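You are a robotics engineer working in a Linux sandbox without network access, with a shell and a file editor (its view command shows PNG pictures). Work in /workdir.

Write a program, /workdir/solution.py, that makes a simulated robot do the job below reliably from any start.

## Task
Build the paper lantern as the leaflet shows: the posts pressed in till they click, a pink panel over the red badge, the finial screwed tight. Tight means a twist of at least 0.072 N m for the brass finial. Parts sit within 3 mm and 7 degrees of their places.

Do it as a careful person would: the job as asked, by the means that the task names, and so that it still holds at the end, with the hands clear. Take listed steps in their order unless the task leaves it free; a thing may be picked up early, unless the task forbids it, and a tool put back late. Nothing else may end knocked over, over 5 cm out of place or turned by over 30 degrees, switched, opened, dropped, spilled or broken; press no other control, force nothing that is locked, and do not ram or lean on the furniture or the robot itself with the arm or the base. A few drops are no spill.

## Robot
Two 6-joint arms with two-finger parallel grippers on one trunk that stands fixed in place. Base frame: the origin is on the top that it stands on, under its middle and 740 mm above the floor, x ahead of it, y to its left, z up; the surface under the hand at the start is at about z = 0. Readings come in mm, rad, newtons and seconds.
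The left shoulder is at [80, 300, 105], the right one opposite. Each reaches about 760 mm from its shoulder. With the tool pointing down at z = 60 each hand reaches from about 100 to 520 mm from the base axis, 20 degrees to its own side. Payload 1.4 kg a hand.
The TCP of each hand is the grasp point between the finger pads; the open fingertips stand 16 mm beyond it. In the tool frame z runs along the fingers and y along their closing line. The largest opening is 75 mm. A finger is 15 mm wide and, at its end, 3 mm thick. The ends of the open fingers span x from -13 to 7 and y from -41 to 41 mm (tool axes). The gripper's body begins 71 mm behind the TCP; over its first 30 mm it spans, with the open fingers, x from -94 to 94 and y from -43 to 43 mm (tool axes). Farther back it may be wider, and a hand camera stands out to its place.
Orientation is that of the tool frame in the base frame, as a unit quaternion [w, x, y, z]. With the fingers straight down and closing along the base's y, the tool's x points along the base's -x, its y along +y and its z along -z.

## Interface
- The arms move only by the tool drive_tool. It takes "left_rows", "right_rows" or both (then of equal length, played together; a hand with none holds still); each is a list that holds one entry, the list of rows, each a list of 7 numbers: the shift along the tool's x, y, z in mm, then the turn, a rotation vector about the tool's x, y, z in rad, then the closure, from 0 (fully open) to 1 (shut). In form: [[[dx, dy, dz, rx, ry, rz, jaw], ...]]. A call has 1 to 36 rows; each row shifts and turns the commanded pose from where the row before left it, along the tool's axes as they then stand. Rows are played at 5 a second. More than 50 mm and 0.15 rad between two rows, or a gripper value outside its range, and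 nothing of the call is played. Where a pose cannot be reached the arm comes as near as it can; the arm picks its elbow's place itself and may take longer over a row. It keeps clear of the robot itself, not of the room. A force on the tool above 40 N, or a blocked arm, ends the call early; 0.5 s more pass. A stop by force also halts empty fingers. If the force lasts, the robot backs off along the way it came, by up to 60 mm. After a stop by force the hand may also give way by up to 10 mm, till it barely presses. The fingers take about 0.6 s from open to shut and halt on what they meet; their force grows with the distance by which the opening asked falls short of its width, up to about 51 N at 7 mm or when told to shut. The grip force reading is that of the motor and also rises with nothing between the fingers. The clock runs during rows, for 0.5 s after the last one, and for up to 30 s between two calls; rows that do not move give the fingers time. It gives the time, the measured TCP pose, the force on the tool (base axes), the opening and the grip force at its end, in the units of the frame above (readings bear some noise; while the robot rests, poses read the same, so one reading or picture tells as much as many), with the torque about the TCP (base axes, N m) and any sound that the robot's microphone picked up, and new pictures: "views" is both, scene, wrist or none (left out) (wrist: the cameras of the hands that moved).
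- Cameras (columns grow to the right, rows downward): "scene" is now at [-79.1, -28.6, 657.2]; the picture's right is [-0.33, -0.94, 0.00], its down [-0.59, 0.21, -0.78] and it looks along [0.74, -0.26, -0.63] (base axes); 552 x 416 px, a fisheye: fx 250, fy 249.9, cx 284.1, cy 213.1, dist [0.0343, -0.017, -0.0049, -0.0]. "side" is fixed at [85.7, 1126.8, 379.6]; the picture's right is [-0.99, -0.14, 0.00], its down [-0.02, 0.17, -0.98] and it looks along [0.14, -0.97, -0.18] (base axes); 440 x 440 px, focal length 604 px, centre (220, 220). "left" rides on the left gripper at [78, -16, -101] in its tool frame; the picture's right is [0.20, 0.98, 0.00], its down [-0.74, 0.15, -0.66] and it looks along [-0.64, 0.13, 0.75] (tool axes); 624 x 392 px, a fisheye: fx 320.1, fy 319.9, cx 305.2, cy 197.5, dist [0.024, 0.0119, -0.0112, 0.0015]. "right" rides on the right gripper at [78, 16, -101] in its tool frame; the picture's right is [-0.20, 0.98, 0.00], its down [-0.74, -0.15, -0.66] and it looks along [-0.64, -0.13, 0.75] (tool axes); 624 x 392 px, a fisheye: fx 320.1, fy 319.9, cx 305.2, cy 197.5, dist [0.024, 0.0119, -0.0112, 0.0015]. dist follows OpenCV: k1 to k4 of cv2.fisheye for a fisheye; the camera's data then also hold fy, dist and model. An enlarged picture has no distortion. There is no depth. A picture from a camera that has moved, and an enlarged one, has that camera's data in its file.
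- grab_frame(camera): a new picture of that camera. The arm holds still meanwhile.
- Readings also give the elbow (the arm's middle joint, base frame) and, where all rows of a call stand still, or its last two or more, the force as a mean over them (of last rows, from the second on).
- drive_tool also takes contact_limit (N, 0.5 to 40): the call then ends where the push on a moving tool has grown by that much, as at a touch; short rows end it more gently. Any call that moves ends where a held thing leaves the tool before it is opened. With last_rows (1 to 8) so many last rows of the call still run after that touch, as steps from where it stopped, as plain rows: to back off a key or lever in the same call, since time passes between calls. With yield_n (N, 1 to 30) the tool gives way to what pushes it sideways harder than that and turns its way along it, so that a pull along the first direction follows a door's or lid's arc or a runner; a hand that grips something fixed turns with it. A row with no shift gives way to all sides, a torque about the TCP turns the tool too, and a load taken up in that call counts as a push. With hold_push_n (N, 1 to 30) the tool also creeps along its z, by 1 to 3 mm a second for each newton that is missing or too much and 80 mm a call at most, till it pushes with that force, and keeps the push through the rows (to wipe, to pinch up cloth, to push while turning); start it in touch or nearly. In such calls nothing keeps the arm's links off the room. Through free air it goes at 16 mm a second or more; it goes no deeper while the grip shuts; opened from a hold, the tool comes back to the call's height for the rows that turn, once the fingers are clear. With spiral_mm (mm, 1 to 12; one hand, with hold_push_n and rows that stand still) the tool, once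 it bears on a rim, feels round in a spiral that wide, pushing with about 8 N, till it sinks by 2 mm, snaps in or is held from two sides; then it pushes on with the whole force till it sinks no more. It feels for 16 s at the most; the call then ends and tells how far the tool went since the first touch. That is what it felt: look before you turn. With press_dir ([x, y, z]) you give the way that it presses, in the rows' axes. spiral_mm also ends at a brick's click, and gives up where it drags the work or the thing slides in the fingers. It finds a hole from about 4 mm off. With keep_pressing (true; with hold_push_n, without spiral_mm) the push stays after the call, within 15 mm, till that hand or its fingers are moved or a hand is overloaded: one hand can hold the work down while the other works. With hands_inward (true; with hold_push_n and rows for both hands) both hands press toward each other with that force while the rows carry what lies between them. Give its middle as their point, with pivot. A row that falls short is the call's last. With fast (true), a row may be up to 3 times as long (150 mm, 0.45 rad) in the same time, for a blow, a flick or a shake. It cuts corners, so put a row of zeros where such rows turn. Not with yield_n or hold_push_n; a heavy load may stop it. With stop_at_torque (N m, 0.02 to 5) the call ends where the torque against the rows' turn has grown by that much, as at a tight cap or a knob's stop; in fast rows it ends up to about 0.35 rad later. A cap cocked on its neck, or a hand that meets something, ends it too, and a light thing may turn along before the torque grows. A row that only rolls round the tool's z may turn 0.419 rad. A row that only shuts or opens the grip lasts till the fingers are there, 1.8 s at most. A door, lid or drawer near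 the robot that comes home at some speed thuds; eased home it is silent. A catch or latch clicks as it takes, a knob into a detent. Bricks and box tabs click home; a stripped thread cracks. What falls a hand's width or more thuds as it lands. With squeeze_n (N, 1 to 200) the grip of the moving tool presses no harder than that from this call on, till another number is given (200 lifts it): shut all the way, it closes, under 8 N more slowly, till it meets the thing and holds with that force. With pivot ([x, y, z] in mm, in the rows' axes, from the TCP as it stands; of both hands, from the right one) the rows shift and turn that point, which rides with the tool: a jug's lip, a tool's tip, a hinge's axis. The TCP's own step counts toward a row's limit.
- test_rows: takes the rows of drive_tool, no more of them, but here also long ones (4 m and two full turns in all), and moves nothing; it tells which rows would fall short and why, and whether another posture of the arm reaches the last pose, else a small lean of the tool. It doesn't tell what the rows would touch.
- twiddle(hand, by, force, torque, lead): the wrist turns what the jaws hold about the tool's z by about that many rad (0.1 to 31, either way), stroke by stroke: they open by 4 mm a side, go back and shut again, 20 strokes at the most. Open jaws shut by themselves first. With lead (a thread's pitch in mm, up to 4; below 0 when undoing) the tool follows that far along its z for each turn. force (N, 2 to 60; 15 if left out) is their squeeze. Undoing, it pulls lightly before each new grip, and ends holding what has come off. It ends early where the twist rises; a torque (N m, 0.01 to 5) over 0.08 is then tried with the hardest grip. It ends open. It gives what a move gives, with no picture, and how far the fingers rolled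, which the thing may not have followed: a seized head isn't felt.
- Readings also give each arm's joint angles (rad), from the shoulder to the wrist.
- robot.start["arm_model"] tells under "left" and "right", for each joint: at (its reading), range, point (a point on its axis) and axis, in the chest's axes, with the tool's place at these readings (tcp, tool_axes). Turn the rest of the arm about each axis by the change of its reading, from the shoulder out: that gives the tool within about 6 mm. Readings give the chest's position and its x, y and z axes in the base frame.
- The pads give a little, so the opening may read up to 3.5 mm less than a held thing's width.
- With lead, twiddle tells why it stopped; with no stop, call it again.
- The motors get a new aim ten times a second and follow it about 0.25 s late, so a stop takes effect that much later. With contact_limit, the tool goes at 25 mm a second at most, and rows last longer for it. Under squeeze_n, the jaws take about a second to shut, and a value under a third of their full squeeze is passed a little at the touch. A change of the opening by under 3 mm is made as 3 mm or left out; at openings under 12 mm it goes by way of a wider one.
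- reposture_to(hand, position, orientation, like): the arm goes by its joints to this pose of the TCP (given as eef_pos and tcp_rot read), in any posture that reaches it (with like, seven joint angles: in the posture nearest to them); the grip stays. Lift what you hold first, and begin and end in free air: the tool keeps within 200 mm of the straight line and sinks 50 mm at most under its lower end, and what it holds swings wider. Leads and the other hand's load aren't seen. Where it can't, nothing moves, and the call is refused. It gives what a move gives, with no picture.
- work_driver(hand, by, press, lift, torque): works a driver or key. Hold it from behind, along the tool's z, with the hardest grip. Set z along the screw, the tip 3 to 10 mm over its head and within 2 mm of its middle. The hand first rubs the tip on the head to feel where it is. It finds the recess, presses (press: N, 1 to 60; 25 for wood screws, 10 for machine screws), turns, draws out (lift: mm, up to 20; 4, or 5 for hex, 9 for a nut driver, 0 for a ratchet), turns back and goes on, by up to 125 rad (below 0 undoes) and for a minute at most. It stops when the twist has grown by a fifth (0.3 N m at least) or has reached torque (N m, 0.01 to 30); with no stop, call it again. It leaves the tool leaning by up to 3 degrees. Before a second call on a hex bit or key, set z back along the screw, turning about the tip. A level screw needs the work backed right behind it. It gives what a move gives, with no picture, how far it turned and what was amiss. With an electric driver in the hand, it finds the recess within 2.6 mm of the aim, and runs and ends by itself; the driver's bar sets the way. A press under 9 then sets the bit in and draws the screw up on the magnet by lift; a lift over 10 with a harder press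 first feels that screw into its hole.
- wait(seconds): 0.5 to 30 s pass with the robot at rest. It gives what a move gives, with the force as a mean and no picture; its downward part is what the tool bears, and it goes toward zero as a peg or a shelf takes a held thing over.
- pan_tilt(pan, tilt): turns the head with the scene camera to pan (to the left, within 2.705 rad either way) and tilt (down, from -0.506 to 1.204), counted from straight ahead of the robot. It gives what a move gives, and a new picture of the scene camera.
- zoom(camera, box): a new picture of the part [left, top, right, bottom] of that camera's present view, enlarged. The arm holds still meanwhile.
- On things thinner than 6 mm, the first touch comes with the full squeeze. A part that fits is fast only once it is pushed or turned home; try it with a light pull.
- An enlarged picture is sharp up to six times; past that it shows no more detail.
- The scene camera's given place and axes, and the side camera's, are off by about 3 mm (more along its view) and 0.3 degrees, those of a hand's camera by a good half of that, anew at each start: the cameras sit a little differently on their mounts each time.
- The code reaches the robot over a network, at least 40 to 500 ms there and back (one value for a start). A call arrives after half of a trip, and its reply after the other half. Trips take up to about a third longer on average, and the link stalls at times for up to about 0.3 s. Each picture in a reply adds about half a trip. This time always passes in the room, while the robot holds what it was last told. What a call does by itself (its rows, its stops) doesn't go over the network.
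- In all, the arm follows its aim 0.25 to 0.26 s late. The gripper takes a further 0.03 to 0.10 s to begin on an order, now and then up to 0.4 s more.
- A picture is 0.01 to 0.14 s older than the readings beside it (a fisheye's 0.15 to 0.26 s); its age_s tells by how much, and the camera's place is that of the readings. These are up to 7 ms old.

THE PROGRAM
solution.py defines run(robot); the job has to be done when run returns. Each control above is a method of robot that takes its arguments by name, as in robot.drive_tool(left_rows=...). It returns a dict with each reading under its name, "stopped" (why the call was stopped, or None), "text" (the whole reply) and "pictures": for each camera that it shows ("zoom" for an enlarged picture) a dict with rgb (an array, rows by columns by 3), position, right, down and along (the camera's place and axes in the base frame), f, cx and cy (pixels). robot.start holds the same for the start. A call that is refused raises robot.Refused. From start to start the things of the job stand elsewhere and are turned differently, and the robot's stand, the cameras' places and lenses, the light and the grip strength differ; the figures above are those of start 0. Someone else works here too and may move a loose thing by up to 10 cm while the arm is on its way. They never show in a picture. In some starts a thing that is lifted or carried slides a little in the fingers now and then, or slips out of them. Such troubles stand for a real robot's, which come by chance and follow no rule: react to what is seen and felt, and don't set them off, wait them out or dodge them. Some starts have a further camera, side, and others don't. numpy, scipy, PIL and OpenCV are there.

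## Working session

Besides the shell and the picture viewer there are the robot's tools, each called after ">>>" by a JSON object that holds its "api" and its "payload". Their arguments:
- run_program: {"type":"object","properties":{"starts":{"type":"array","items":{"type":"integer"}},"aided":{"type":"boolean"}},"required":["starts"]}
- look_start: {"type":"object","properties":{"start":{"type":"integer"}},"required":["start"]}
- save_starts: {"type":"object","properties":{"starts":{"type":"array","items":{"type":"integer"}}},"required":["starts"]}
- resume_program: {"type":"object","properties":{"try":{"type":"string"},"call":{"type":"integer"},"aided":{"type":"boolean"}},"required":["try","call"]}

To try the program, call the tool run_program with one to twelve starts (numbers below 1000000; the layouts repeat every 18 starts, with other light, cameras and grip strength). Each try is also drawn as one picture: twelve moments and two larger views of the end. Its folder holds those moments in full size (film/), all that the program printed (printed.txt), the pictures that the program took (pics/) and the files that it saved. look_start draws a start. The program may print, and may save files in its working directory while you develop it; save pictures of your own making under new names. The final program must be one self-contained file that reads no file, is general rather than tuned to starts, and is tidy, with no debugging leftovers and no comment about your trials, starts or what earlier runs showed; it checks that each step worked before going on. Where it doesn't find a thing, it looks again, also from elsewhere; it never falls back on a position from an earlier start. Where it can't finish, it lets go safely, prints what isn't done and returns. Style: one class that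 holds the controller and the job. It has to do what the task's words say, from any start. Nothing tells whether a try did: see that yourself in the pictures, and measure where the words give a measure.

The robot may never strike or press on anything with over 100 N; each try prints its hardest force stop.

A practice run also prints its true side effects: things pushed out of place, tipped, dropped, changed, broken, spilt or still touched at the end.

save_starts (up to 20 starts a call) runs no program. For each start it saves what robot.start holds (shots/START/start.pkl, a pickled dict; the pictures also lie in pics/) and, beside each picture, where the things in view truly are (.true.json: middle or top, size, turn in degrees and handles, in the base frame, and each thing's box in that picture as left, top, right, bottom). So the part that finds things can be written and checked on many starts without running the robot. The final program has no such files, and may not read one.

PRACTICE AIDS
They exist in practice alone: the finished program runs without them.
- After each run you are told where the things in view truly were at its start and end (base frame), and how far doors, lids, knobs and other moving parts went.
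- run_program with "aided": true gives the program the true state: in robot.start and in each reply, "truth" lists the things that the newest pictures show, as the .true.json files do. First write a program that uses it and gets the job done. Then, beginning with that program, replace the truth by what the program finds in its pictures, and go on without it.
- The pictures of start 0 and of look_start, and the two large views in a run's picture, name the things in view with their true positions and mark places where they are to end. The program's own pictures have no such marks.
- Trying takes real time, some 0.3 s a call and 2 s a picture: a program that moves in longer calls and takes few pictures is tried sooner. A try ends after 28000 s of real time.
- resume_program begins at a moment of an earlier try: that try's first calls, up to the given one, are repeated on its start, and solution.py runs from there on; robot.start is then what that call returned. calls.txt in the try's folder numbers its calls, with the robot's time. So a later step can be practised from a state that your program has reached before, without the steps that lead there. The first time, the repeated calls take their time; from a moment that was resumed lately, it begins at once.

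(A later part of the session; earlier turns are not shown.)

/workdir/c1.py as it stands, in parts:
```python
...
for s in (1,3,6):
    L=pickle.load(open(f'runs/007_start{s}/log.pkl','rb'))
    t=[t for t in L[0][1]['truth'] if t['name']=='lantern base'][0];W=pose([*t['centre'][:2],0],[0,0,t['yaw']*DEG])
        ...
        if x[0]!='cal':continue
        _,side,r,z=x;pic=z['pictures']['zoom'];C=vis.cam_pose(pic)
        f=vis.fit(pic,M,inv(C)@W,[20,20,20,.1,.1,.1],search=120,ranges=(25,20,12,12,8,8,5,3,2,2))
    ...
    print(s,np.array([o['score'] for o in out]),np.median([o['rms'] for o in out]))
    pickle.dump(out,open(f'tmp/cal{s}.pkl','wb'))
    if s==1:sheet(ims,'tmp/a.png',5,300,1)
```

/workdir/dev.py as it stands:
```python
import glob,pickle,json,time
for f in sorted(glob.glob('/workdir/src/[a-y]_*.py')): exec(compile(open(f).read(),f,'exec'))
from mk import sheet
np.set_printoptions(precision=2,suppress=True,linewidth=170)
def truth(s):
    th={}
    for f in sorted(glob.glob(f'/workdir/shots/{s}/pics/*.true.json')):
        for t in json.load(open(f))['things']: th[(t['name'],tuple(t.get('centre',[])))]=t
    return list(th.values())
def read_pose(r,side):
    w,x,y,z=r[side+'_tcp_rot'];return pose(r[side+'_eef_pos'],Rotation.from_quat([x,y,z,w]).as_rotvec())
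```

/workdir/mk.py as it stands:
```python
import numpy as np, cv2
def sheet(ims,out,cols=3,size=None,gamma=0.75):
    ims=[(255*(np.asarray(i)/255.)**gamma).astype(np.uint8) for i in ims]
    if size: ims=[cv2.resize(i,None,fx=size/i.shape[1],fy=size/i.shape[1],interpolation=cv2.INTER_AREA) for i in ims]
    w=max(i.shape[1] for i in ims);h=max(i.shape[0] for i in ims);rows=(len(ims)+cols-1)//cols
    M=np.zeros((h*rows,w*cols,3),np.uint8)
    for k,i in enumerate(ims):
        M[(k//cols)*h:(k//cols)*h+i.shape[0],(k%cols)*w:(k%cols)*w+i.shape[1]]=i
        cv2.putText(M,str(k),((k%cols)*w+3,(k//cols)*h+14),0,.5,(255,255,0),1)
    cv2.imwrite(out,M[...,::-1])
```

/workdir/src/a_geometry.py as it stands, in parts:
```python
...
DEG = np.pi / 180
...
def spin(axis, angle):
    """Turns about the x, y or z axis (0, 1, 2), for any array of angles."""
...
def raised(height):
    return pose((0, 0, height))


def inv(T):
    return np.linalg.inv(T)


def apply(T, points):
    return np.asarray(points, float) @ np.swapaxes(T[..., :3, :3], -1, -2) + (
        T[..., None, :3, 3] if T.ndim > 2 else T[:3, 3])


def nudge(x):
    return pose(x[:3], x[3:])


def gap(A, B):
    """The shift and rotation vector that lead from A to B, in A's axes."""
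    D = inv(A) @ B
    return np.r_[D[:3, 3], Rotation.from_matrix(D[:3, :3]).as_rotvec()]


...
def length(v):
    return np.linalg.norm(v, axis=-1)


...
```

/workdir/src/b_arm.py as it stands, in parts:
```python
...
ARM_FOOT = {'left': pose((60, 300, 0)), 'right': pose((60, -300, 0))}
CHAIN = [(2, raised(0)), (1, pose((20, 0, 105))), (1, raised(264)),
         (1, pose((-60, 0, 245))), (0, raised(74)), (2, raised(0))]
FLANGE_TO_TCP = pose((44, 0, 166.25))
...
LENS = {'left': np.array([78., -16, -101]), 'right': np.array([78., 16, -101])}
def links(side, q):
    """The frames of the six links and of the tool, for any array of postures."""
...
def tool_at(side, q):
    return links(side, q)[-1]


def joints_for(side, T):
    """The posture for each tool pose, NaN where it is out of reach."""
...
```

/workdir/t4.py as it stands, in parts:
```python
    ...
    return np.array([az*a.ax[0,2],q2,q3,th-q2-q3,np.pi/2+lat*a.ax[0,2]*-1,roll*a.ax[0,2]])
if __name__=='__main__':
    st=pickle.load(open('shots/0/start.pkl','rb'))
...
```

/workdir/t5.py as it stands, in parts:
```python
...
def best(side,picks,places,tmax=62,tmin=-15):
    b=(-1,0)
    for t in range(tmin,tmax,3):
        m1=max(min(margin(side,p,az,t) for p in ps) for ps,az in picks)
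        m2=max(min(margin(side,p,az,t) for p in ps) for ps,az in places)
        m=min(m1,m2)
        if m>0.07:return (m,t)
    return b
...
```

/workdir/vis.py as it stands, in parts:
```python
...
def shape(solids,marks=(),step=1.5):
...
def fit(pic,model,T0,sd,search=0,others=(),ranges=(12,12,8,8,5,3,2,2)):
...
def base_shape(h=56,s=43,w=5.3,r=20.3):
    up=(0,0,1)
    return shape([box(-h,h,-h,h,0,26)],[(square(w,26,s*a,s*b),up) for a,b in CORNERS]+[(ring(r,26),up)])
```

View /workdir/tmp/a.png

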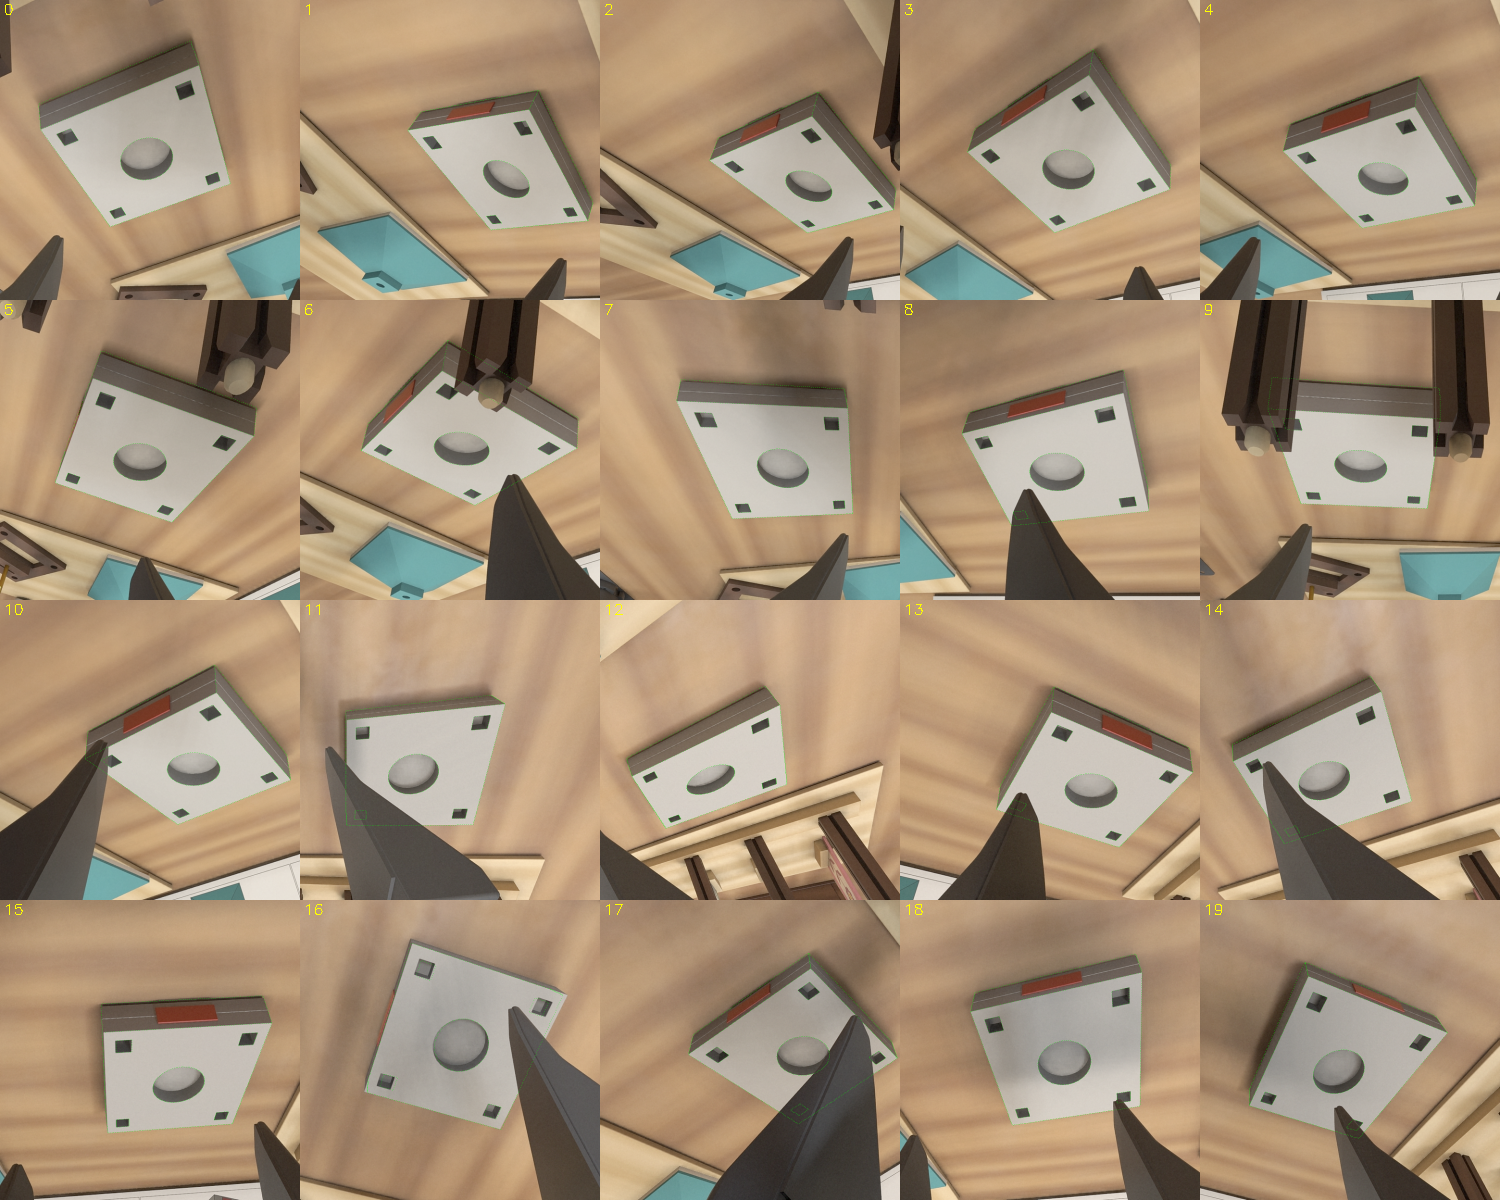

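```bash
cd /workdir; cat > c2.py <<'E'
exec(open('dev.py').read())
from scipy.optimize import least_squares
D={s:[o for o in pickle.load(open(f'tmp/cal{s}.pkl','rb')) if o['score']>.55] for s in (1,3,6)}
MOUNT={}
for side in LENS:
    Ms=[inv(read_pose(o['r'],side))@o['C'] for s in D for o in D[s] if o['side']==side]
    g=np.array([gap(Ms[0],m) for m in Ms]);MOUNT[side]=Ms[0]@nudge(g.mean(0));print(side,MOUNT[side][:3,3],repr(Rotation.from_matrix(MOUNT[side][:3,:3]).as_rotvec().round(5).tolist()),g.std(0)*[1,1,1,1e3,1e3,1e3])
MASS=[(1,1.47,(0,0,132)),(2,.98,(-54,0,121)),(3,.47,(-54,0,58)),(4,.40,(0,0,3)),(5,.75,(0,0,70))]
def torque(side,q):
    F=links(side,q);tau=np.zeros(6)
    for k,m,c in MASS:
        p=apply(F[k],c)
        for j in range(k+1): tau[j]+=F[j][:3,CHAIN[j][0]]@np.cross(p-F[j][:3,3],[0,0,-9.81*m])/1000
    return tau
for s in D:
    for o in D[s]:
        o['q']=joints_for(o['side'],o['C']@inv(MOUNT[o['side']]));o['tau']=torque(o['side'],o['q']);o['dir']=np.clip((o['qc']-o['q0'])/.02,-1,1)
        S=np.linalg.inv(o['H'])*1.0+np.diag([.03,.03,.03,2e-4,2e-4,2e-4])**2;o['L']=np.linalg.cholesky(np.linalg.inv(S)).T
def feats(o,kind):
    q=o['q'];I=np.eye(6);cols=[I[k] for k in range(6)];sd=[.05]*6
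    if 's' in kind: cols+=[I[k]*o['tau'][k] for k in (1,2,3,4)];sd+=[.02]*4
    if 'b' in kind: cols+=[I[k]*o['dir'][k] for k in range(6)];sd+=[.01]*6
    if 'g' in kind: cols+=[I[k]*np.tanh(o['tau'][k]/.1) for k in (1,4)];sd+=[.01]*2
    if 'l' in kind: cols+=[I[k]*(q[k]-[0,0,1.5,1,0,0][k]) for k in range(6)];sd+=[.02]*6
    if 'h' in kind: cols+=[I[k]*f(q[k]) for k in range(6) for f in (np.sin,np.cos)];sd+=[.02]*12
    return np.array(cols).T,np.array(sd)
def solve(data,kind,show=True):
    side=data[0]['side'];Fs=[feats(o,kind)[0] for o in data];sd=np.r_[[3,3,3,.01,.01,.01],[.4,.4,.01,1e-5,1e-5,.006],[3,3,3,.01,.01,.01] if 'B' in kind else [1e-4]*3+[1e-7]*3,feats(data[0],kind)[1]]
    Q=np.array([o['q'] for o in data]);Fs=np.array(Fs);Tm=np.array([o['T'] for o in data]);Ls=np.array([o['L'] for o in data])
    def err(x):
        x=x*sd;C=nudge(x[12:18])@tool_at(side,Q+Fs@x[18:])@MOUNT[side]@nudge(x[:6]);E=inv(Tm)@inv(C)@data[0]['W']@nudge(x[6:12])
        return np.c_[E[:,:3,3],Rotation.from_matrix(E[:,:3,:3]).as_rotvec()]
    f=lambda x:np.r_[np.einsum('nij,nj->ni',Ls,err(x)).ravel(),x]
    r=least_squares(f,np.zeros(len(sd)),loss='soft_l1',f_scale=3);e=err(r.x);x=r.x*sd
    if show:
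        print(kind,side,'rms',(e.std(0)*[1,1,1,1/DEG,1/DEG,1/DEG]),'chi',np.sqrt((r.fun**2).mean()).round(2))
        if show>1:print('   mount',x[:6]*[1,1,1,1e3,1e3,1e3],'off',x[18:24]*1e3,'rest',x[24:]*1e3)
    return x,e
if __name__=='__main__':
  for s in D:
    for side in LENS:
        d=[o for o in D[s] if o['side']==side]
        for kind in ('o','s','sb','sbg','sbl','sbh','sbB'):solve(d,kind,2 if kind in('sb',) else 1)
E
python3 c2.py
```

```text
left [  78.51  -16.27 -101.91] [-0.59909, -0.48753, 1.30386] [0.73 0.42 0.43 1.38 1.07 1.11]
right [  77.8    16.44 -100.81] [-0.51531, -0.63287, 1.69] [0.38 0.32 0.26 1.32 1.17 1.03]
o left rms [1.5  1.31 1.32 0.14 0.38 0.17] chi 10.5
s left rms [1.49 1.3  1.37 0.15 0.32 0.19] chi 10.02
sb left rms [1.4  0.61 1.35 0.1  0.32 0.06] chi 4.1
   mount [-0.52 -0.38 -2.46  2.41  2.93  4.8 ] off [-16.76  -3.68 -15.06 -41.29  22.27  19.37] rest [ 0.68  1.31  3.12 16.95 -2.88 -0.43 -0.23 -0.4  -1.59 -0.12]
sbg left rms [1.39 0.59 1.36 0.1  0.32 0.06] chi 3.94
sbl left rms [1.4  0.62 1.37 0.09 0.32 0.07] chi 4.0
sbh left rms [1.4  0.59 1.36 0.09 0.31 0.08] chi 3.88
sbB left rms [1.37 0.61 1.3  0.07 0.31 0.05] chi 3.56
o right rms [1.29 0.67 1.87 0.36 0.9  0.15] chi 8.68
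s right rms [1.3  0.72 1.84 0.37 0.88 0.15] chi 8.45
sb right rms [1.13 0.68 1.78 0.38 0.92 0.11] chi 6.42
   mount [ 1.04  0.41 -3.57 -3.   -5.08 -4.01] off [-12.84  -7.7    8.77  29.77   1.29  49.43] rest [ 0.89  0.65  3.2   5.52 -2.94 -0.6   0.09 -0.25 -1.8  -1.26]
sbg right rms [1.11 0.67 1.77 0.38 0.91 0.11] chi 5.6
sbl right rms [1.12 0.61 1.79 0.37 0.91 0.12] chi 5.71
sbh right rms [1.11 0.58 1.83 0.38 0.91 0.11] chi 5.55
sbB right rms [1.14 0.62 1.71 0.33 0.89 0.1 ] chi 5.57
o left rms [1.2  0.82 2.46 0.54 0.91 0.15] chi 9.2
s left rms [1.17 0.81 2.5  0.54 0.93 0.15] chi 8.84
sb left rms [1.27 0.78 2.52 0.54 0.92 0.14] chi 7.47
   mount [-0.31 -1.04  0.76 -8.41  0.61  0.9 ] off [ 11.49  15.92 -15.04  49.43  18.65  -4.56] rest [ 0.4   1.91  2.78 -0.12 -3.2  -0.52  0.15 -0.09 -1.08 -0.51]
sbg left rms [1.27 0.8  2.46 0.52 0.93 0.15] chi 7.16
sbl left rms [1.24 0.8  2.47 0.55 0.93 0.19] chi 6.54
sbh left rms [1.32 0.79 2.49 0.57 0.98 0.21] chi 6.56
sbB left rms [1.26 0.84 2.54 0.52 0.88 0.1 ] chi 5.43
o right rms [1.66 1.37 1.43 0.15 0.29 0.16] chi 10.83
s right rms [1.67 1.34 1.38 0.15 0.27 0.16] chi 10.37
sb right rms [1.48 0.84 1.2  0.19 0.25 0.1 ] chi 5.54
   mount [ 2.94  1.95 -1.78  3.18 -5.47 -8.  ] off [ 26.06  10.8   -4.17 -35.27  33.71  38.83] rest [ 0.27 -0.49  5.26  5.   -2.62 -0.84 -0.37 -0.68 -1.61 -0.78]
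sbg right rms [1.48 0.84 1.2  0.19 0.25 0.1 ] chi 5.51
sbl right rms [1.47 0.85 1.22 0.16 0.24 0.12] chi 5.35
sbh right rms [1.47 0.87 1.21 0.17 0.24 0.12] chi 5.24
sbB right rms [1.37 0.71 1.03 0.08 0.21 0.09] chi 3.92
o left rms [1.59 1.39 1.42 0.31 0.24 0.31] chi 10.86
s left rms [1.65 1.43 1.46 0.23 0.28 0.33] chi 10.7
sb left rms [1.64 0.81 1.36 0.23 0.26 0.26] chi 6.99
   mount [-3.12 -2.18  2.7   0.33  7.63  9.25] off [ 47.85   2.4   21.97  62.33  37.88 -59.24] rest [ 0.87 -0.49  9.06 26.28 -3.01  0.06  0.12 -0.16 -1.84  0.32]
sbg left rms [1.62 0.81 1.38 0.26 0.26 0.26] chi 6.71
sbl left rms [1.55 0.76 1.34 0.24 0.27 0.26] chi 6.63
sbh left rms [1.6  0.79 1.37 0.27 0.28 0.28] chi 6.38
sbB left rms [1.59 0.63 1.19 0.18 0.2  0.24] chi 3.89
o right rms [1.19 0.47 1.45 0.43 0.7  0.18] chi 7.46
s right rms [1.19 0.52 1.37 0.45 0.71 0.18] chi 6.24
sb right rms [1.03 0.53 1.32 0.45 0.76 0.1 ] chi 4.41
   mount [ 0.13  1.56 -3.41 -1.03 -1.28 -2.28] off [  7.64 -14.96  -3.03  10.49  22.92 -15.16] rest [ 1.76  2.89  1.21  8.33 -3.28 -0.48 -0.12 -0.23 -1.43 -0.6 ]
sbg right rms [1.02 0.48 1.31 0.44 0.76 0.1 ] chi 4.12
sbl right rms [1.   0.44 1.34 0.44 0.74 0.11] chi 4.02
sbh right rms [1.   0.43 1.35 0.44 0.73 0.1 ] chi 3.91
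sbB right rms [1.03 0.46 1.29 0.42 0.7  0.1 ] chi 3.95
```

```bash
cd /workdir; cat > c3.py <<'E'
exec(open('c2.py').read().replace("__name__=='__main__'","False"))
for s in D:
  for side in LENS:
    Ms=[inv(read_pose(o['r'],side))@o['C'] for o in D[s] if o['side']==side]
    g=np.array([gap(MOUNT[side],m) for m in Ms])*[1,1,1,1e3,1e3,1e3];print(s,side,g.mean(0),g.std(0))
for s,side in ((1,'right'),(3,'left'),(1,'left')):
    d=[o for o in D[s] if o['side']==side];x,e=solve(d,'sb')
    for o,k in list(zip(d,e))[:30]: print(k*[1,1,1,1/DEG,1/DEG,1/DEG],round(o['score'],2),round(o['rms'],2),o['q'],o['dir'].round().astype(int))
E
python3 c3.py
```

```text
left [  78.51  -16.27 -101.91] [-0.59909, -0.48753, 1.30386] [0.73 0.42 0.43 1.38 1.07 1.11]
right [  77.8    16.44 -100.81] [-0.51531, -0.63287, 1.69] [0.38 0.32 0.26 1.32 1.17 1.03]
1 left [ 0.33  0.03  0.06  0.46 -0.69 -0.63] [0.48 0.35 0.24 0.91 0.83 0.9 ]
1 right [-0.07  0.06  0.06  1.01 -0.09  0.39] [0.38 0.33 0.24 1.13 1.42 1.07]
3 left [ 0.13  0.12  0.32 -0.99  0.06  0.95] [0.81 0.47 0.41 1.52 0.99 0.93]
3 right [-0.01 -0.11 -0.14 -0.99 -0.46 -0.39] [0.26 0.23 0.17 0.82 0.98 0.81]
6 left [-0.49 -0.16 -0.41  0.54  0.68 -0.33] [0.59 0.36 0.22 1.04 0.92 0.75]
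6 right [0.08 0.05 0.08 0.   0.56 0.01] [0.47 0.35 0.3  1.11 0.75 1.04]
sb right rms [1.13 0.68 1.78 0.38 0.92 0.11] chi 6.42
[ 0.48  0.72  0.16  0.8  -0.9  -0.06] 0.85 0.18 [ 0.74  0.2   1.37  1.47  0.28 -1.9 ] [ 1  1 -1  1  1 -1]
[ 0.11  0.07  0.07  0.5  -0.25 -0.1 ] 0.99 0.17 [ 0.78 -0.17  1.6   1.38 -0.18  1.84] [ 1 -1  1 -1 -1  1]
[ 0.42  0.25  0.36  0.22 -0.48 -0.09] 0.74 0.12 [ 0.5   0.32  1.24  1.44  0.23 -1.13] [-1  1 -1  1  1 -1]
[ 0.23 -0.4  -0.26  0.22 -0.6  -0.05] 0.85 0.11 [ 0.64 -0.02  1.42  1.46  0.13 -1.47] [ 1 -1  1  1 -1 -1]
[ 0.25  0.34 -0.38  0.2  -0.38 -0.11] 0.9 0.12 [ 0.59 -0.04  1.59  1.46  0.03 -0.52] [-1 -1  1 -1 -1  1]
[ 0.24  0.14  0.46  0.19 -0.47 -0.03] 0.94 0.11 [ 0.53  0.18  1.33  1.42  0.13 -0.67] [-1  1 -1 -1  1 -1]
[ 1.2   0.35  0.63  0.22 -0.24 -0.06] 0.96 0.12 [-0.14  0.13  1.44  1.34 -0.26 -1.2 ] [-1 -1  1 -1 -1 -1]
[-0.34  0.04 -0.16  0.24 -0.4  -0.02] 0.84 0.12 [ 0.71 -0.16  1.66  1.36  0.09 -0.38] [ 1 -1  1  1  1  1]
[ 0.3   0.33  2.75  0.55  0.02 -0.16] 0.94 0.16 [ 0.43 -0.78  2.    1.44  0.07 -0.03] [-1 -1  1  1 -1  1]
[ 0.09 -0.05  0.25  0.5  -0.57  0.  ] 0.94 0.14 [ 1.47 -0.35  1.76  1.43  0.39  0.97] [ 1  1 -1 -1  1  1]
[ 0.68  0.01 -0.29  0.3  -0.59  0.01] 0.85 0.14 [ 1.01 -0.48  1.91  1.42  0.05  0.21] [-1 -1  1  1 -1 -1]
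[-0.01 -0.04 -0.22  0.44 -0.3   0.13] 0.97 0.13 [ 0.67 -0.06  1.61  1.42  0.01  0.84] [ 0 -1 -1  0  1 -1]
[-0.02 -0.33  0.72  0.15 -0.18 -0.  ] 0.86 0.12 [-0.19 -0.54  1.96  1.38 -0.44 -1.  ] [-1 -1  1 -1 -1 -1]
[ 0.25  0.01  0.23  0.15 -0.3  -0.1 ] 0.86 0.13 [ 0.28  0.06  1.49  1.43  0.02 -0.95] [ 1  1 -1  1  1  1]
[-0.06  0.49 -0.18  0.28 -0.2  -0.06] 0.91 0.14 [ 0.63 -0.04  1.63  1.45  0.02  0.04] [ 1 -1  1  1 -1  1]
[ 0.6  -0.06  0.4   0.14 -0.32 -0.  ] 0.92 0.12 [-0.    0.06  1.5   1.33 -0.23 -1.32] [-1  1 -1 -1 -1 -1]
[ 0.36 -0.15  0.49  0.39 -0.29 -0.02] 0.96 0.13 [ 0.89 -0.4   1.87  1.45  0.31  0.99] [ 1 -1  1  1  1  1]
[ 0.85 -1.94  0.7   0.08 -0.4   0.17] 0.83 0.16 [ 1.07 -0.56  1.96  1.38  0.3   0.76] [ 1 -1  1 -1 -1 -1]
[-0.14 -0.43 -0.54  0.23 -0.68 -0.09] 0.92 0.13 [ 0.72 -0.16  1.67  1.26  0.17 -1.84] [-1  1 -1 -1 -1 -1]
[ 0.45 -0.11  0.74  0.13 -0.24 -0.05] 0.91 0.12 [-0.08 -0.17  1.68  1.29 -0.33 -1.22] [-1 -1  1  1 -1  1]
[ 6.12  0.85  7.55 -0.22 -2.23  0.12] 0.64 0.14 [ 0.31  0.03  1.5   1.43  0.18 -0.95] [ 1  1 -1  1  1  1]
[-3.13 -2.72  8.92  0.6   4.01 -0.22] 0.59 0.16 [ 0.64 -0.06  1.62  1.46 -0.24  1.66] [ 1 -1  1  1 -1  1]
[-0.54 -1.25  0.29  0.22 -0.37  0.3 ] 0.86 0.15 [ 0.76 -0.56  1.98  1.35  0.21  0.24] [ 1 -1  1 -1  1 -1]
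[ 0.29  0.55 -0.59  0.67 -0.18 -0.14] 0.97 0.15 [ 0.59 -0.04  1.61  1.19  0.05  1.96] [-1  1 -1 -1 -1  1]
[ 0.29 -0.03  0.06  0.15 -0.32 -0.04] 0.83 0.14 [ 0.14 -0.11  1.59  1.45 -0.07 -1.24] [-1 -1  0  1 -1 -1]
[ 0.38  0.73 -0.45  0.62 -0.4  -0.07] 0.74 0.13 [ 0.96  0.07  1.45  1.23 -0.06  1.2 ] [ 1  1 -1 -1  1  1]
[ 0.21  0.48 -0.44  0.75 -0.18 -0.13] 1.0 0.15 [ 0.58  0.01  1.6   1.35 -0.07  1.95] [-1 -1  1  1 -1  1]
[ 0.37 -0.03  0.04  0.29 -0.38  0.06] 0.94 0.14 [ 0.72 -0.42  1.77  1.41 -0.02  0.16] [ 1 -1  1  1  1 -1]
[ 1.2   0.67 -0.54  0.19 -0.4  -0.18] 0.94 0.12 [ 0.39 -0.4   1.83  1.46 -0.22 -0.74] [-1  1  1  1 -1 -1]
[ 0.3   0.22  0.14  0.34 -0.3  -0.05] 0.98 0.16 [ 0.83 -0.05  1.62  1.47  0.2   0.82] [ 1  1 -1  0  1  1]
sb left rms [1.27 0.78 2.52 0.54 0.92 0.14] chi 7.47
[ 0.54  1.   -0.09  0.92 -0.39  0.13] 0.93 0.17 [ 1.02 -0.63  1.98  1.35  0.36  0.88] [ 1 -1  1  1  1  1]
[-0.57  0.14  0.38  0.61  0.77  0.03] 0.98 0.17 [-0.35 -0.04  1.64  1.33 -0.3   0.59] [-1  1 -1 -1 -1 -1]
[-0.44  1.62 -0.79  1.03  0.44 -0.04] 0.89 0.16 [-0.43 -0.61  1.98  1.45  0.35  0.1 ] [-1 -1  1  1  1 -1]
[-1.3   0.81 -0.99  1.26  0.06  0.03] 0.77 0.14 [-0.38 -0.11  1.66  1.36  0.18 -1.46] [ 1  1 -1 -1 -1 -1]
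[-0.15  0.84 -0.64  1.44 -0.05 -0.04] 0.9 0.14 [-0.38 -0.12  1.69  1.4   0.16 -1.93] [ 0 -1  1  1  0 -1]
[-0.06  0.83  0.68  1.61  0.45  0.2 ] 0.75 0.17 [-0.23  0.08  1.38  1.32 -0.03  1.8 ] [ 1  1 -1 -1 -1  1]
[ 6.51 -3.14 14.18  1.76 -3.6  -0.39] 0.55 0.15 [-0.51  0.08  1.47  1.38  0.09 -0.69] [-1  0  1  1  1 -1]
[ 0.1   0.6  -1.04  0.86  0.03 -0.04] 0.99 0.15 [-0.52 -0.28  1.81  1.43 -0.06 -0.46] [ 0 -1  1  1 -1  1]
[ 0.46  0.52 -0.43  0.94  0.12  0.18] 0.82 0.15 [ 0.57 -0.25  1.77  1.42  0.51  1.53] [ 1  1 -1 -1  1  1]
[-0.33  0.68 -0.62  0.92  0.28 -0.08] 0.89 0.19 [-0.95 -0.42  1.82  1.44 -0.17 -0.9 ] [-1 -1  1  1  1 -1]
[ 0.16  0.61 -0.3   0.97  0.3   0.1 ] 0.72 0.12 [-0.21 -0.01  1.61  1.44 -0.2   1.18] [ 1  1 -1  0 -1  1]
[ 0.44  0.35 -0.31  1.21  0.45 -0.01] 0.7 0.13 [-0.2   0.13  1.42  1.46  0.    1.95] [ 0  1 -1  1  1  1]
[ 0.    0.73 -0.27  1.09  0.36  0.14] 0.86 0.14 [-0.02 -0.11  1.61  1.43  0.02  1.64] [ 1 -1  1 -1  1 -1]
[ 0.13  0.22 -0.11  0.8   0.12  0.2 ] 0.93 0.17 [ 0.52 -0.06  1.55  1.35  0.28  1.35] [ 1  1 -1 -1  1 -1]
[-1.09  0.71 -0.92  1.41 -0.05  0.09] 0.99 0.14 [-0.24  0.03  1.49  1.46  0.19 -1.97] [-1  1 -1  1 -1 -1]
[-0.47  2.27  4.15  4.08  0.11  0.11] 0.69 0.16 [-0.52  0.08  1.46  1.47 -0.13  1.66] [-1  1 -1  1 -1  1]
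[ 0.01  0.38 -0.48  1.05  0.43  0.12] 0.82 0.15 [-0.25 -0.2   1.69  1.38 -0.09  1.5 ] [ 1 -1  1 -1  1 -1]
[-0.75  0.95 -0.76  0.85  0.4  -0.01] 0.99 0.15 [-0.48 -0.44  1.88  1.44  0.01  0.14] [-1 -1  1  1  1 -1]
[-0.52  0.26 -0.22  1.07  0.49  0.26] 0.92 0.12 [-0.06 -0.17  1.43  1.45  0.19  1.8 ] [ 1  1 -1  0  1  1]
[-0.25  0.8  -1.28  1.06  0.13 -0.21] 0.92 0.14 [-0.8  -0.43  1.81  1.35 -0.26 -1.36] [-1 -1  1 -1 -1 -1]
[ 0.35 -0.84  0.85  0.76  0.55  0.04] 0.72 0.15 [-1.29 -0.51  1.89  1.42 -0.22 -1.18] [-1 -1  1  1  1  1]
[ 0.67  0.68 -0.2   0.93  0.03  0.22] 0.83 0.16 [ 0.79 -0.25  1.78  1.45  0.51  1.68] [ 1  1 -1  1  1  1]
[-0.69  1.38 -0.96  1.21  0.2  -0.05] 0.93 0.15 [-0.95 -0.37  1.81  1.47  0.   -1.42] [-1 -1  1  1 -1 -1]
[ 0.21  0.17 -0.31  0.97  0.31  0.12] 0.89 0.11 [-0.07 -0.09  1.58  1.45 -0.03  1.3 ] [ 1  1 -1 -1 -1  1]
[-0.81  1.43 -1.03  1.07  0.21 -0.14] 0.82 0.14 [-0.79 -0.23  1.75  1.19 -0.11 -1.19] [-1 -1  1 -1 -1 -1]
[-0.57  0.71 -1.09  0.91  0.07  0.04] 0.83 0.13 [-0.59 -0.04  1.58  1.45 -0.12 -0.79] [ 1  1 -1  1  0  1]
[-1.27 -0.41  1.73  0.99  1.2   0.13] 0.88 0.15 [-0.23 -0.15  1.64  1.33 -0.14  0.78] [ 1 -1  1 -1 -1  1]
[-0.35  0.58 -0.05  1.01  0.47  0.18] 0.97 0.14 [ 0.1  -0.01  1.48  1.41  0.28  1.68] [ 1  1 -1  1  1  1]
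[ 0.33  0.61 -0.24  1.14  0.37  0.08] 0.94 0.14 [-0.01 -0.15  1.71  1.42  0.07  1.68] [-1 -1  1  0 -1  0]
[ 0.39  0.11 -0.57  0.79  0.05  0.07] 0.82 0.13 [-0.1  -0.14  1.68  1.41 -0.09  0.49] [-1  1 -1 -1 -1 -1]
sb left rms [1.4  0.61 1.35 0.1  0.32 0.06] chi 4.1
[ 0.23  0.65 -0.56  0.34 -0.01  0.04] 0.95 0.14 [-1.27  0.37  1.15  1.16  0.02 -0.69] [-1  1 -1 -1  1 -1]
[ 0.38  0.1  -0.39  0.2   0.09  0.03] 0.77 0.15 [-1.07 -0.32  1.89  1.    0.2   0.14] [ 1 -1  1 -1  1  1]
[-0.29  0.04 -0.02  0.1   0.2   0.04] 0.74 0.14 [-0.71 -0.07  1.65  1.11  0.16  0.82] [ 1  1 -1  1 -1  1]
[ 0.19  0.11 -0.41  0.11  0.31  0.1 ] 0.88 0.12 [-0.79  0.32  1.07  1.44  0.23  1.25] [-1  1 -1  1  1  1]
[-0.16  0.37 -0.46  0.31  0.11  0.01] 0.95 0.14 [-1.3   0.19  1.37  1.16 -0.13 -0.35] [-1 -1  1 -1 -1 -1]
[ 0.46  0.21 -0.82  0.19  0.22  0.11] 0.83 0.14 [-1.18  0.18  1.34  1.43 -0.04  0.53] [ 1  0 -1  1  1  1]
[-0.43  0.27  0.35  0.2   0.11  0.02] 0.7 0.13 [-0.78 -0.11  1.62  1.23  0.12  0.52] [ 1 -1  1 -1  1 -1]
[-0.11 -0.11  0.14  0.33 -0.06  0.04] 0.94 0.12 [-0.91 -0.03  1.42  1.47 -0.16 -0.49] [-1  1 -1  1 -1 -1]
[-8.71 -2.82  8.13  0.49  2.1   0.26] 0.73 0.12 [-0.84  0.2   1.37  1.21  0.13  0.28] [ 1  1 -1 -1  1  1]
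[ 0.38 -0.18 -0.83  0.22  0.14  0.03] 0.84 0.12 [-1.14  0.04  1.4   1.32  0.07  0.07] [-1 -1  1  1 -1 -1]
[ 0.13  0.6  -0.68  0.2   0.19  0.09] 0.81 0.13 [-1.09  0.32  1.16  1.38  0.17  0.44] [ 1  1 -1  1  1  1]
[-0.84 -0.26  0.16  0.27  0.06  0.01] 0.95 0.14 [-0.96 -0.05  1.65  1.17 -0.22 -0.33] [ 1 -1  1 -1 -1 -1]
[0.05 0.32 0.5  0.26 0.01 0.05] 0.74 0.12 [-0.86 -0.09  1.68  1.02 -0.11  0.19] [ 1 -1  1 -1  1  1]
[ 0.56  0.5  -0.25  0.24 -0.02  0.05] 0.81 0.12 [-0.89 -0.06  1.59  1.38  0.2   0.18] [-1  1 -1  1  1 -1]
[-0.18  0.13 -0.    0.33 -0.04  0.05] 0.9 0.14 [-1.02  0.01  1.54  1.38  0.02 -0.5 ] [-1  1 -1 -1 -1 -1]
[-0.02  0.71 -0.34  0.32  0.01  0.09] 0.93 0.12 [-1.09  0.17  1.3   1.29  0.01 -0.21] [-1  1 -1 -1 -1  1]
[-0.07  0.32 -0.26  0.14  0.22  0.11] 0.95 0.14 [-1.03  0.37  1.11  1.44 -0.04  0.54] [ 1  1 -1  1 -1  1]
[ 0.05 -0.08  0.48  0.11  0.12 -0.08] 0.63 0.16 [-0.41 -0.04  1.66  1.14  0.57  1.15] [ 1 -1  1 -1  1  1]
[-0.35  0.12 -0.19  0.28  0.53  0.16] 0.79 0.13 [-0.89  0.53  0.78  1.27  0.18  1.84] [-1  1 -1  1 -1  1]
[ 0.04 -0.11 -0.13  0.32  0.1   0.01] 0.95 0.15 [-1.27 -0.08  1.62  1.16 -0.27 -0.52] [-1 -1  1 -1 -1 -1]
[ 0.1  -0.08 -0.43  0.11  0.25  0.03] 0.87 0.1 [-0.82  0.15  1.39  1.31  0.35  1.08] [ 1  1 -1  1  1  1]
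[-0.78 -0.08  0.78  0.21  0.08  0.03] 0.86 0.13 [-0.7   0.06  1.44  1.27 -0.16  0.21] [ 1 -1  1 -1 -1 -1]
[-0.25 -0.21  0.43  0.13  0.1   0.12] 0.97 0.14 [-0.88  0.13  1.27  1.37 -0.03  0.36] [-1  1 -1  1  1  1]
[ 0.63  0.03 -0.32  0.13  0.    0.04] 0.86 0.13 [-0.82  0.22  1.3   1.39  0.44  0.63] [1 1 1 1 1 1]
[-1.28 -1.44  0.63  0.08  0.19  0.08] 0.86 0.2 [-1.27 -0.45  2.03  0.89 -0.19 -0.28] [-1 -1  1 -1 -1 -1]
[-0.42  0.48  0.56  0.26 -0.05  0.09] 0.68 0.13 [-0.78 -0.1   1.69  1.2   0.05  0.12] [ 1  1 -1  1  1  1]
[-2.89 -1.39  3.24  0.39  0.55  0.21] 0.87 0.16 [-0.62  0.23  1.19  1.43  0.48  0.3 ] [ 1  1 -1  1  1  1]
[ 0.17  0.47 -0.46  0.29  0.09  0.02] 0.78 0.13 [-0.96 -0.11  1.66  1.27  0.23  0.23] [-1 -1  1 -1 -1 -1]
[-0.18 -0.28  0.11  0.18  0.05  0.  ] 0.67 0.13 [-0.86 -0.26  1.82  1.09 -0.17  0.13] [ 1 -1  1 -1 -1 -1]
[0.09 0.01 0.3  0.22 0.01 0.01] 0.93 0.13 [-0.94  0.12  1.31  1.35 -0.18  0.05] [-1  1 -1  1  0 -1]
```

```bash
cd /workdir; cat > c4.py <<'E'
exec(open('c2.py').read().replace("__name__=='__main__'","False"))
def nud(X):
    T=np.zeros(X.shape[:-1]+(4,4));T[...,3,3]=1;T[...,:3,3]=X[...,:3];T[...,:3,:3]=Rotation.from_rotvec(X[...,3:]).as_matrix();return T
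def solve(data,kind,show=1,drop=True):
    side=data[0]['side'];Fs=[feats(o,kind)[0] for o in data]
    on=lambda c,v:np.array(v)*(1 if c in kind else 1e-6)
    sd=np.r_[[3,3,3,.01,.01,.01],[.4,.4,.01,1e-5,1e-5,.006],on('B',[3,3,3,.02,.02,.01]),on('K',[2,2,2,.01,.01,.01]*6),on('F',[.02,.01,.01]),feats(data[0],kind)[1]]
    Q=np.array([o['q'] for o in data]);Fs=np.array(Fs);Tm=np.array([o['T'] for o in data]);Ls=np.array([o['L'] for o in data])
    def err(x):
        x=x*sd;q=Q+Fs@x[57:];T=ARM_FOOT[side]@nudge(x[12:18])
        for k,(axis,off) in enumerate(CHAIN):T=T@off@spin(axis,q[:,k])@nudge(x[18+6*k:24+6*k])
        C=T@FLANGE_TO_TCP@MOUNT[side]@nudge(x[:6]);P=inv(C)@data[0]['W']@nudge(x[6:12])
        P[:,:3,3]*=1+x[54]
        E=inv(Tm)@P
        return np.c_[E[:,:3,3],Rotation.from_matrix(E[:,:3,:3]).as_rotvec()]
    f=lambda x:np.r_[np.einsum('nij,nj->ni',Ls,err(x)).ravel(),x]
    r=least_squares(f,np.zeros(len(sd)),loss='soft_l1',f_scale=2,max_nfev=30);e=err(r.x);x=r.x*sd
    chi=length(np.einsum('nij,nj->ni',Ls,e))/6**.5
    if show:
        print(kind,side,len(data),'rms',np.sqrt((e**2).mean(0))*[1,1,1,1/DEG,1/DEG,1/DEG],'chi',np.median(chi).round(2))
        if show>1:print('   mount',x[:6]*[1,1,1,1e3,1e3,1e3],'B',x[12:18]*[1,1,1,1e3,1e3,1e3],'F',x[54]*1e3,'\n   off',x[57:63]*1e3,'rest',x[63:]*1e3)
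        if show>2:print(x[18:54].reshape(6,6)*[1,1,1,1e3,1e3,1e3])
    return x,e,chi
G={}
for s in D:
    for side in LENS:
        d=[o for o in D[s] if o['side']==side];x,e,chi=solve(d,'sbB',0);G[s,side]=[o for o,c in zip(d,chi) if c<2*np.median(chi)]
if __name__=='__main__':
  for k,d in G.items():
    for kind in ('sb','sbF','sbB','sbBF','sbBK','sbBh','sbBg'):solve(d,kind,2 if kind=='sbBF' else 1)
E
time python3 c4.py
```

```text
left [  78.51  -16.27 -101.91] [-0.59909, -0.48753, 1.30386] [0.73 0.42 0.43 1.38 1.07 1.11]
right [  77.8    16.44 -100.81] [-0.51531, -0.63287, 1.69] [0.38 0.32 0.26 1.32 1.17 1.03]
sb left 41 rms [1.44 0.79 1.13 0.15 0.27 0.1 ] chi 3.98
sbF left 41 rms [0.5  0.41 0.46 0.25 0.17 0.09] chi 2.92
sbB left 41 rms [0.35 0.36 0.28 0.07 0.07 0.03] chi 1.9
sbBF left 41 rms [0.33 0.35 0.27 0.06 0.06 0.03] chi 1.81
   mount [ 0.52 -0.55 -1.8   1.98  0.94  1.24] B [-8.93  0.21 -1.24  2.25 -7.66  0.14] F 1.8208708442793344 
   off [  3.83  -1.89 -21.28 -38.04  23.12  22.38] rest [ 0.67  1.85  3.28 19.55 -2.9  -0.27 -0.26 -0.49 -1.58 -0.38]
sbBK left 41 rms [0.34 0.34 0.29 0.08 0.05 0.03] chi 1.64
sbBh left 41 rms [0.31 0.31 0.28 0.06 0.06 0.04] chi 1.71
sbBg left 41 rms [0.37 0.32 0.28 0.07 0.07 0.03] chi 1.77
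sb right 29 rms [0.78 0.89 0.81 0.43 0.27 0.1 ] chi 6.1
sbF right 29 rms [0.68 0.49 0.6  0.32 0.42 0.12] chi 4.72
sbB right 29 rms [0.24 0.18 0.24 0.08 0.08 0.03] chi 1.13
sbBF right 29 rms [0.24 0.18 0.21 0.09 0.08 0.02] chi 1.24
   mount [ 0.31  0.24 -2.02 -0.86 -3.41 -1.22] B [  9.86  -1.4   -1.75  -3.83 -13.19  -0.14] F 1.592929078200474 
   off [ -3.77   2.9  -11.51  38.25   1.41  47.77] rest [ 0.75  2.18  3.89 15.16 -2.7  -0.86 -0.14 -0.2  -1.64 -0.75]
sbBK right 29 rms [0.27 0.21 0.27 0.08 0.09 0.03] chi 1.41
sbBh right 29 rms [0.25 0.18 0.25 0.08 0.07 0.03] chi 1.0
sbBg right 29 rms [0.23 0.18 0.24 0.08 0.08 0.03] chi 1.18
sb left 36 rms [1.9  1.36 1.43 0.94 0.25 0.14] chi 7.19
sbF left 36 rms [0.88 0.92 1.18 0.48 0.47 0.18] chi 6.45
sbB left 36 rms [0.34 0.47 0.51 0.23 0.15 0.08] chi 2.41
sbBF left 36 rms [0.33 0.43 0.52 0.22 0.16 0.07] chi 2.09
   mount [ 0.1  -1.41  3.11 -4.98  0.08 -0.25] B [ 13.29   1.42  -3.73   0.88 -26.4    0.12] F 0.0005827298363838412 
   off [  3.03  22.75 -17.58  53.05  19.83  -0.69] rest [ 0.2   1.76  5.27 19.77 -2.97 -0.66 -0.19 -0.22 -1.29 -1.19]
sbBK left 36 rms [0.4  0.48 0.54 0.22 0.15 0.07] chi 2.05
sbBh left 36 rms [0.34 0.41 0.52 0.23 0.17 0.08] chi 1.76
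sbBg left 36 rms [0.31 0.44 0.53 0.22 0.16 0.07] chi 1.83
sb right 36 rms [0.9  0.46 0.62 0.62 0.29 0.72] chi 6.27
sbF right 36 rms [0.56 0.74 0.65 0.68 0.17 0.66] chi 5.37
sbB right 36 rms [0.72 0.3  0.45 0.21 0.15 0.41] chi 3.85
sbBF right 36 rms [0.37 0.25 0.33 0.06 0.06 0.05] chi 1.46
   mount [ 0.35  0.68 -0.64  2.19 -0.33  0.73] B [ -6.08  -0.99   1.06  -3.36 -15.77   0.48] F -0.009426790951718157 
   off [ 12.1   12.24 -10.77 -33.35  32.68  32.8 ] rest [ 0.44  0.87  4.92 13.58 -2.72 -0.39 -0.1  -0.53 -1.6  -0.96]
sbBK right 36 rms [0.34 0.25 0.3  0.06 0.06 0.05] chi 1.5
sbBh right 36 rms [0.37 0.24 0.32 0.06 0.06 0.06] chi 1.31
sbBg right 36 rms [0.38 0.25 0.33 0.06 0.06 0.05] chi 1.49
sb left 41 rms [1.77 0.72 1.25 1.36 0.2  0.32] chi 8.32
sbF left 41 rms [2.08 0.86 1.47 1.23 0.24 0.28] chi 8.65
sbB left 41 rms [1.84 0.62 1.35 0.28 0.22 0.36] chi 4.36
sbBF left 41 rms [1.89 0.64 1.38 0.5  0.21 0.61] chi 4.78
   mount [ 1.65  0.79 -0.06  1.73 -1.51 -6.66] B [  6.56   2.32   0.5   10.35 -40.32   1.37] F -4.608438123469444 
   off [ 35.01  36.76  22.64  53.26  38.89 -43.54] rest [-0.46 -1.49  4.8  -1.09 -2.75 -0.02  0.15 -0.11 -1.94  0.09]
sbBK left 41 rms [1.95 0.61 1.52 0.26 0.2  0.3 ] chi 3.99
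sbBh left 41 rms [1.61 0.6  1.28 0.2  0.21 0.25] chi 2.56
sbBg left 41 rms [1.65 0.61 1.26 0.19 0.21 0.25] chi 2.36
sb right 37 rms [0.71 0.42 0.7  0.41 0.58 0.08] chi 3.18
sbF right 37 rms [0.68 0.4  0.68 0.43 0.57 0.08] chi 3.21
sbB right 37 rms [0.53 0.33 0.52 0.31 0.27 0.08] chi 1.92
sbBF right 37 rms [0.53 0.32 0.51 0.31 0.27 0.08] chi 1.86
   mount [ 0.09 -0.14 -0.6  -0.26 -1.26 -2.14] B [  7.06   2.33   1.01  -0.46 -20.28   0.21] F 2.061172647090652 
   off [  5.35   4.94  -6.28   8.99  21.59 -15.78] rest [ 0.7   2.92  5.52 29.93 -3.28 -0.67 -0.38 -0.26 -1.41 -0.56]
sbBK right 37 rms [0.52 0.32 0.49 0.31 0.27 0.08] chi 1.8
sbBh right 37 rms [0.49 0.31 0.51 0.31 0.25 0.08] chi 1.38
sbBg right 37 rms [0.52 0.32 0.52 0.3  0.27 0.08] chi 1.38
real	0m42.691s
user	1m10.204s
sys	0m0.243s
```

```bash
cd /workdir; cat > c5.py <<'E'
exec(open('c4.py').read().replace("if __name__=='__main__':\n  for k,d","if False:\n  for k,d"))
import vis
M=vis.base_shape(56,43,5.36,20.15)
rng=np.random.default_rng(0)
for s in (1,3,6):
    L=pickle.load(open(f'runs/007_start{s}/log.pkl','rb'));out=pickle.load(open(f'tmp/cal{s}.pkl','rb'))
    cal=[x for x in L if x[0]=='cal']
    for x,o in zip(cal,out):
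        pic=x[3]['pictures']['zoom'];best=None
        T0=o['T'] if o['score']>.3 else inv(o['C'])@o['W']
        for k in range(10):
            T=T0@raised(26)@nudge(rng.normal(size=6)*[3,3,3,.04,.04,.03]*(k>0))@raised(-26)
            f=vis.fit(pic,M,T,[20,20,20,.1,.1,.1],search=0 if k==0 else 30,ranges=(12,8,8,5,5,3,2,2) if k else (3,2,2))
            f.s=(f.c.px*np.exp(-f.r**2/.3)*f.g/(f.g+4)).sum()/f.c.px.sum()
            if best is None or f.s>best.s:best=f
        o.update(T=best.T,H=best.H,score=best.score,rms=best.rms);pic.pop('img')
    print(s,np.array([o['score'] for o in out]))
    pickle.dump(out,open(f'tmp/cal{s}.pkl','wb'))
E
export OMP_NUM_THREADS=1 OPENBLAS_NUM_THREADS=1; time python3 c5.py
```

```text
left [  78.51  -16.27 -101.91] [-0.59909, -0.48753, 1.30386] [0.73 0.42 0.43 1.38 1.07 1.11]
right [  77.8    16.44 -100.81] [-0.51531, -0.63287, 1.69] [0.38 0.32 0.26 1.32 1.17 1.03]
1 [0.95 0.77 0.74 0.88 0.95 0.83 0.7  0.94 0.92 0.84 0.81 0.95 0.74 0.81 0.91 0.93 0.95 0.63 0.79 0.95 0.87 0.86 0.97 0.86 0.86 0.68 0.87 0.78 0.67 0.93 0.89 0.95 0.86
 0.78 0.98 0.88 0.93 0.71 0.74 0.67 0.95 0.94 0.8  0.92 0.84 0.85 0.99 0.74 0.85 0.9  0.94 0.96 0.84 0.94 0.94 0.85 0.54 0.97 0.86 0.86 0.91 0.92 0.96 0.87 0.92 0.91
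 0.67 0.93 0.86 0.97 0.83 0.73 1.   0.94 0.94 0.98 0.93 0.68 0.62 0.8  0.81 0.87 0.96 0.91 0.94 0.89 0.96 0.75 0.93 0.64]
3 [0.92 0.98 0.89 0.77 0.9  0.75 0.54 1.   0.81 0.84 0.89 0.72 0.69 0.86 0.94 0.99 0.91 0.82 0.99 0.93 0.92 0.72 0.83 0.93 0.89 0.82 0.83 0.89 0.97 0.94 0.82 0.72 0.77
 0.84 0.83 0.93 0.84 0.9  0.8  0.86 0.84 0.9  0.93 0.89 0.98 0.82 0.85 0.89 0.83 0.86 0.89 0.83 0.77 0.87 0.84 0.76 0.83 0.93 0.83 0.84 0.89 0.83 0.82 0.85 0.94 0.84
 0.81 0.84 0.91 0.79 0.85 0.84 0.82 0.88 0.82 0.87 0.82 0.8  0.84 0.81 0.82 0.85 0.83 0.82 0.95 0.89 0.95 0.93 0.8  0.95]
6 [0.79 0.69 0.86 0.76 0.88 0.79 0.89 0.93 0.8  0.86 0.89 0.73 0.6  0.94 0.92 0.86 0.8  0.64 0.84 0.79 0.62 0.91 0.86 0.89 0.51 0.57 0.94 0.81 0.85 0.72 0.65 0.72 0.86
 0.69 0.81 0.86 0.71 0.79 0.22 0.84 0.74 0.54 0.92 0.96 0.84 0.94 0.93 0.91 0.55 0.84 0.95 0.74 0.91 0.8  0.94 0.61 0.6  0.94 0.75 0.9  0.65 0.51 0.68 0.6  0.89 0.89
 0.83 0.95 0.88 0.91 0.86 0.85 0.75 0.95 0.96 0.96 0.6  0.88 0.92 0.8  0.88 0.9  0.84 0.81 0.81 0.79 0.74 0.75 0.95 0.9 ]
real	3m46.875s
user	3m18.624s
sys	0m9.353s
```

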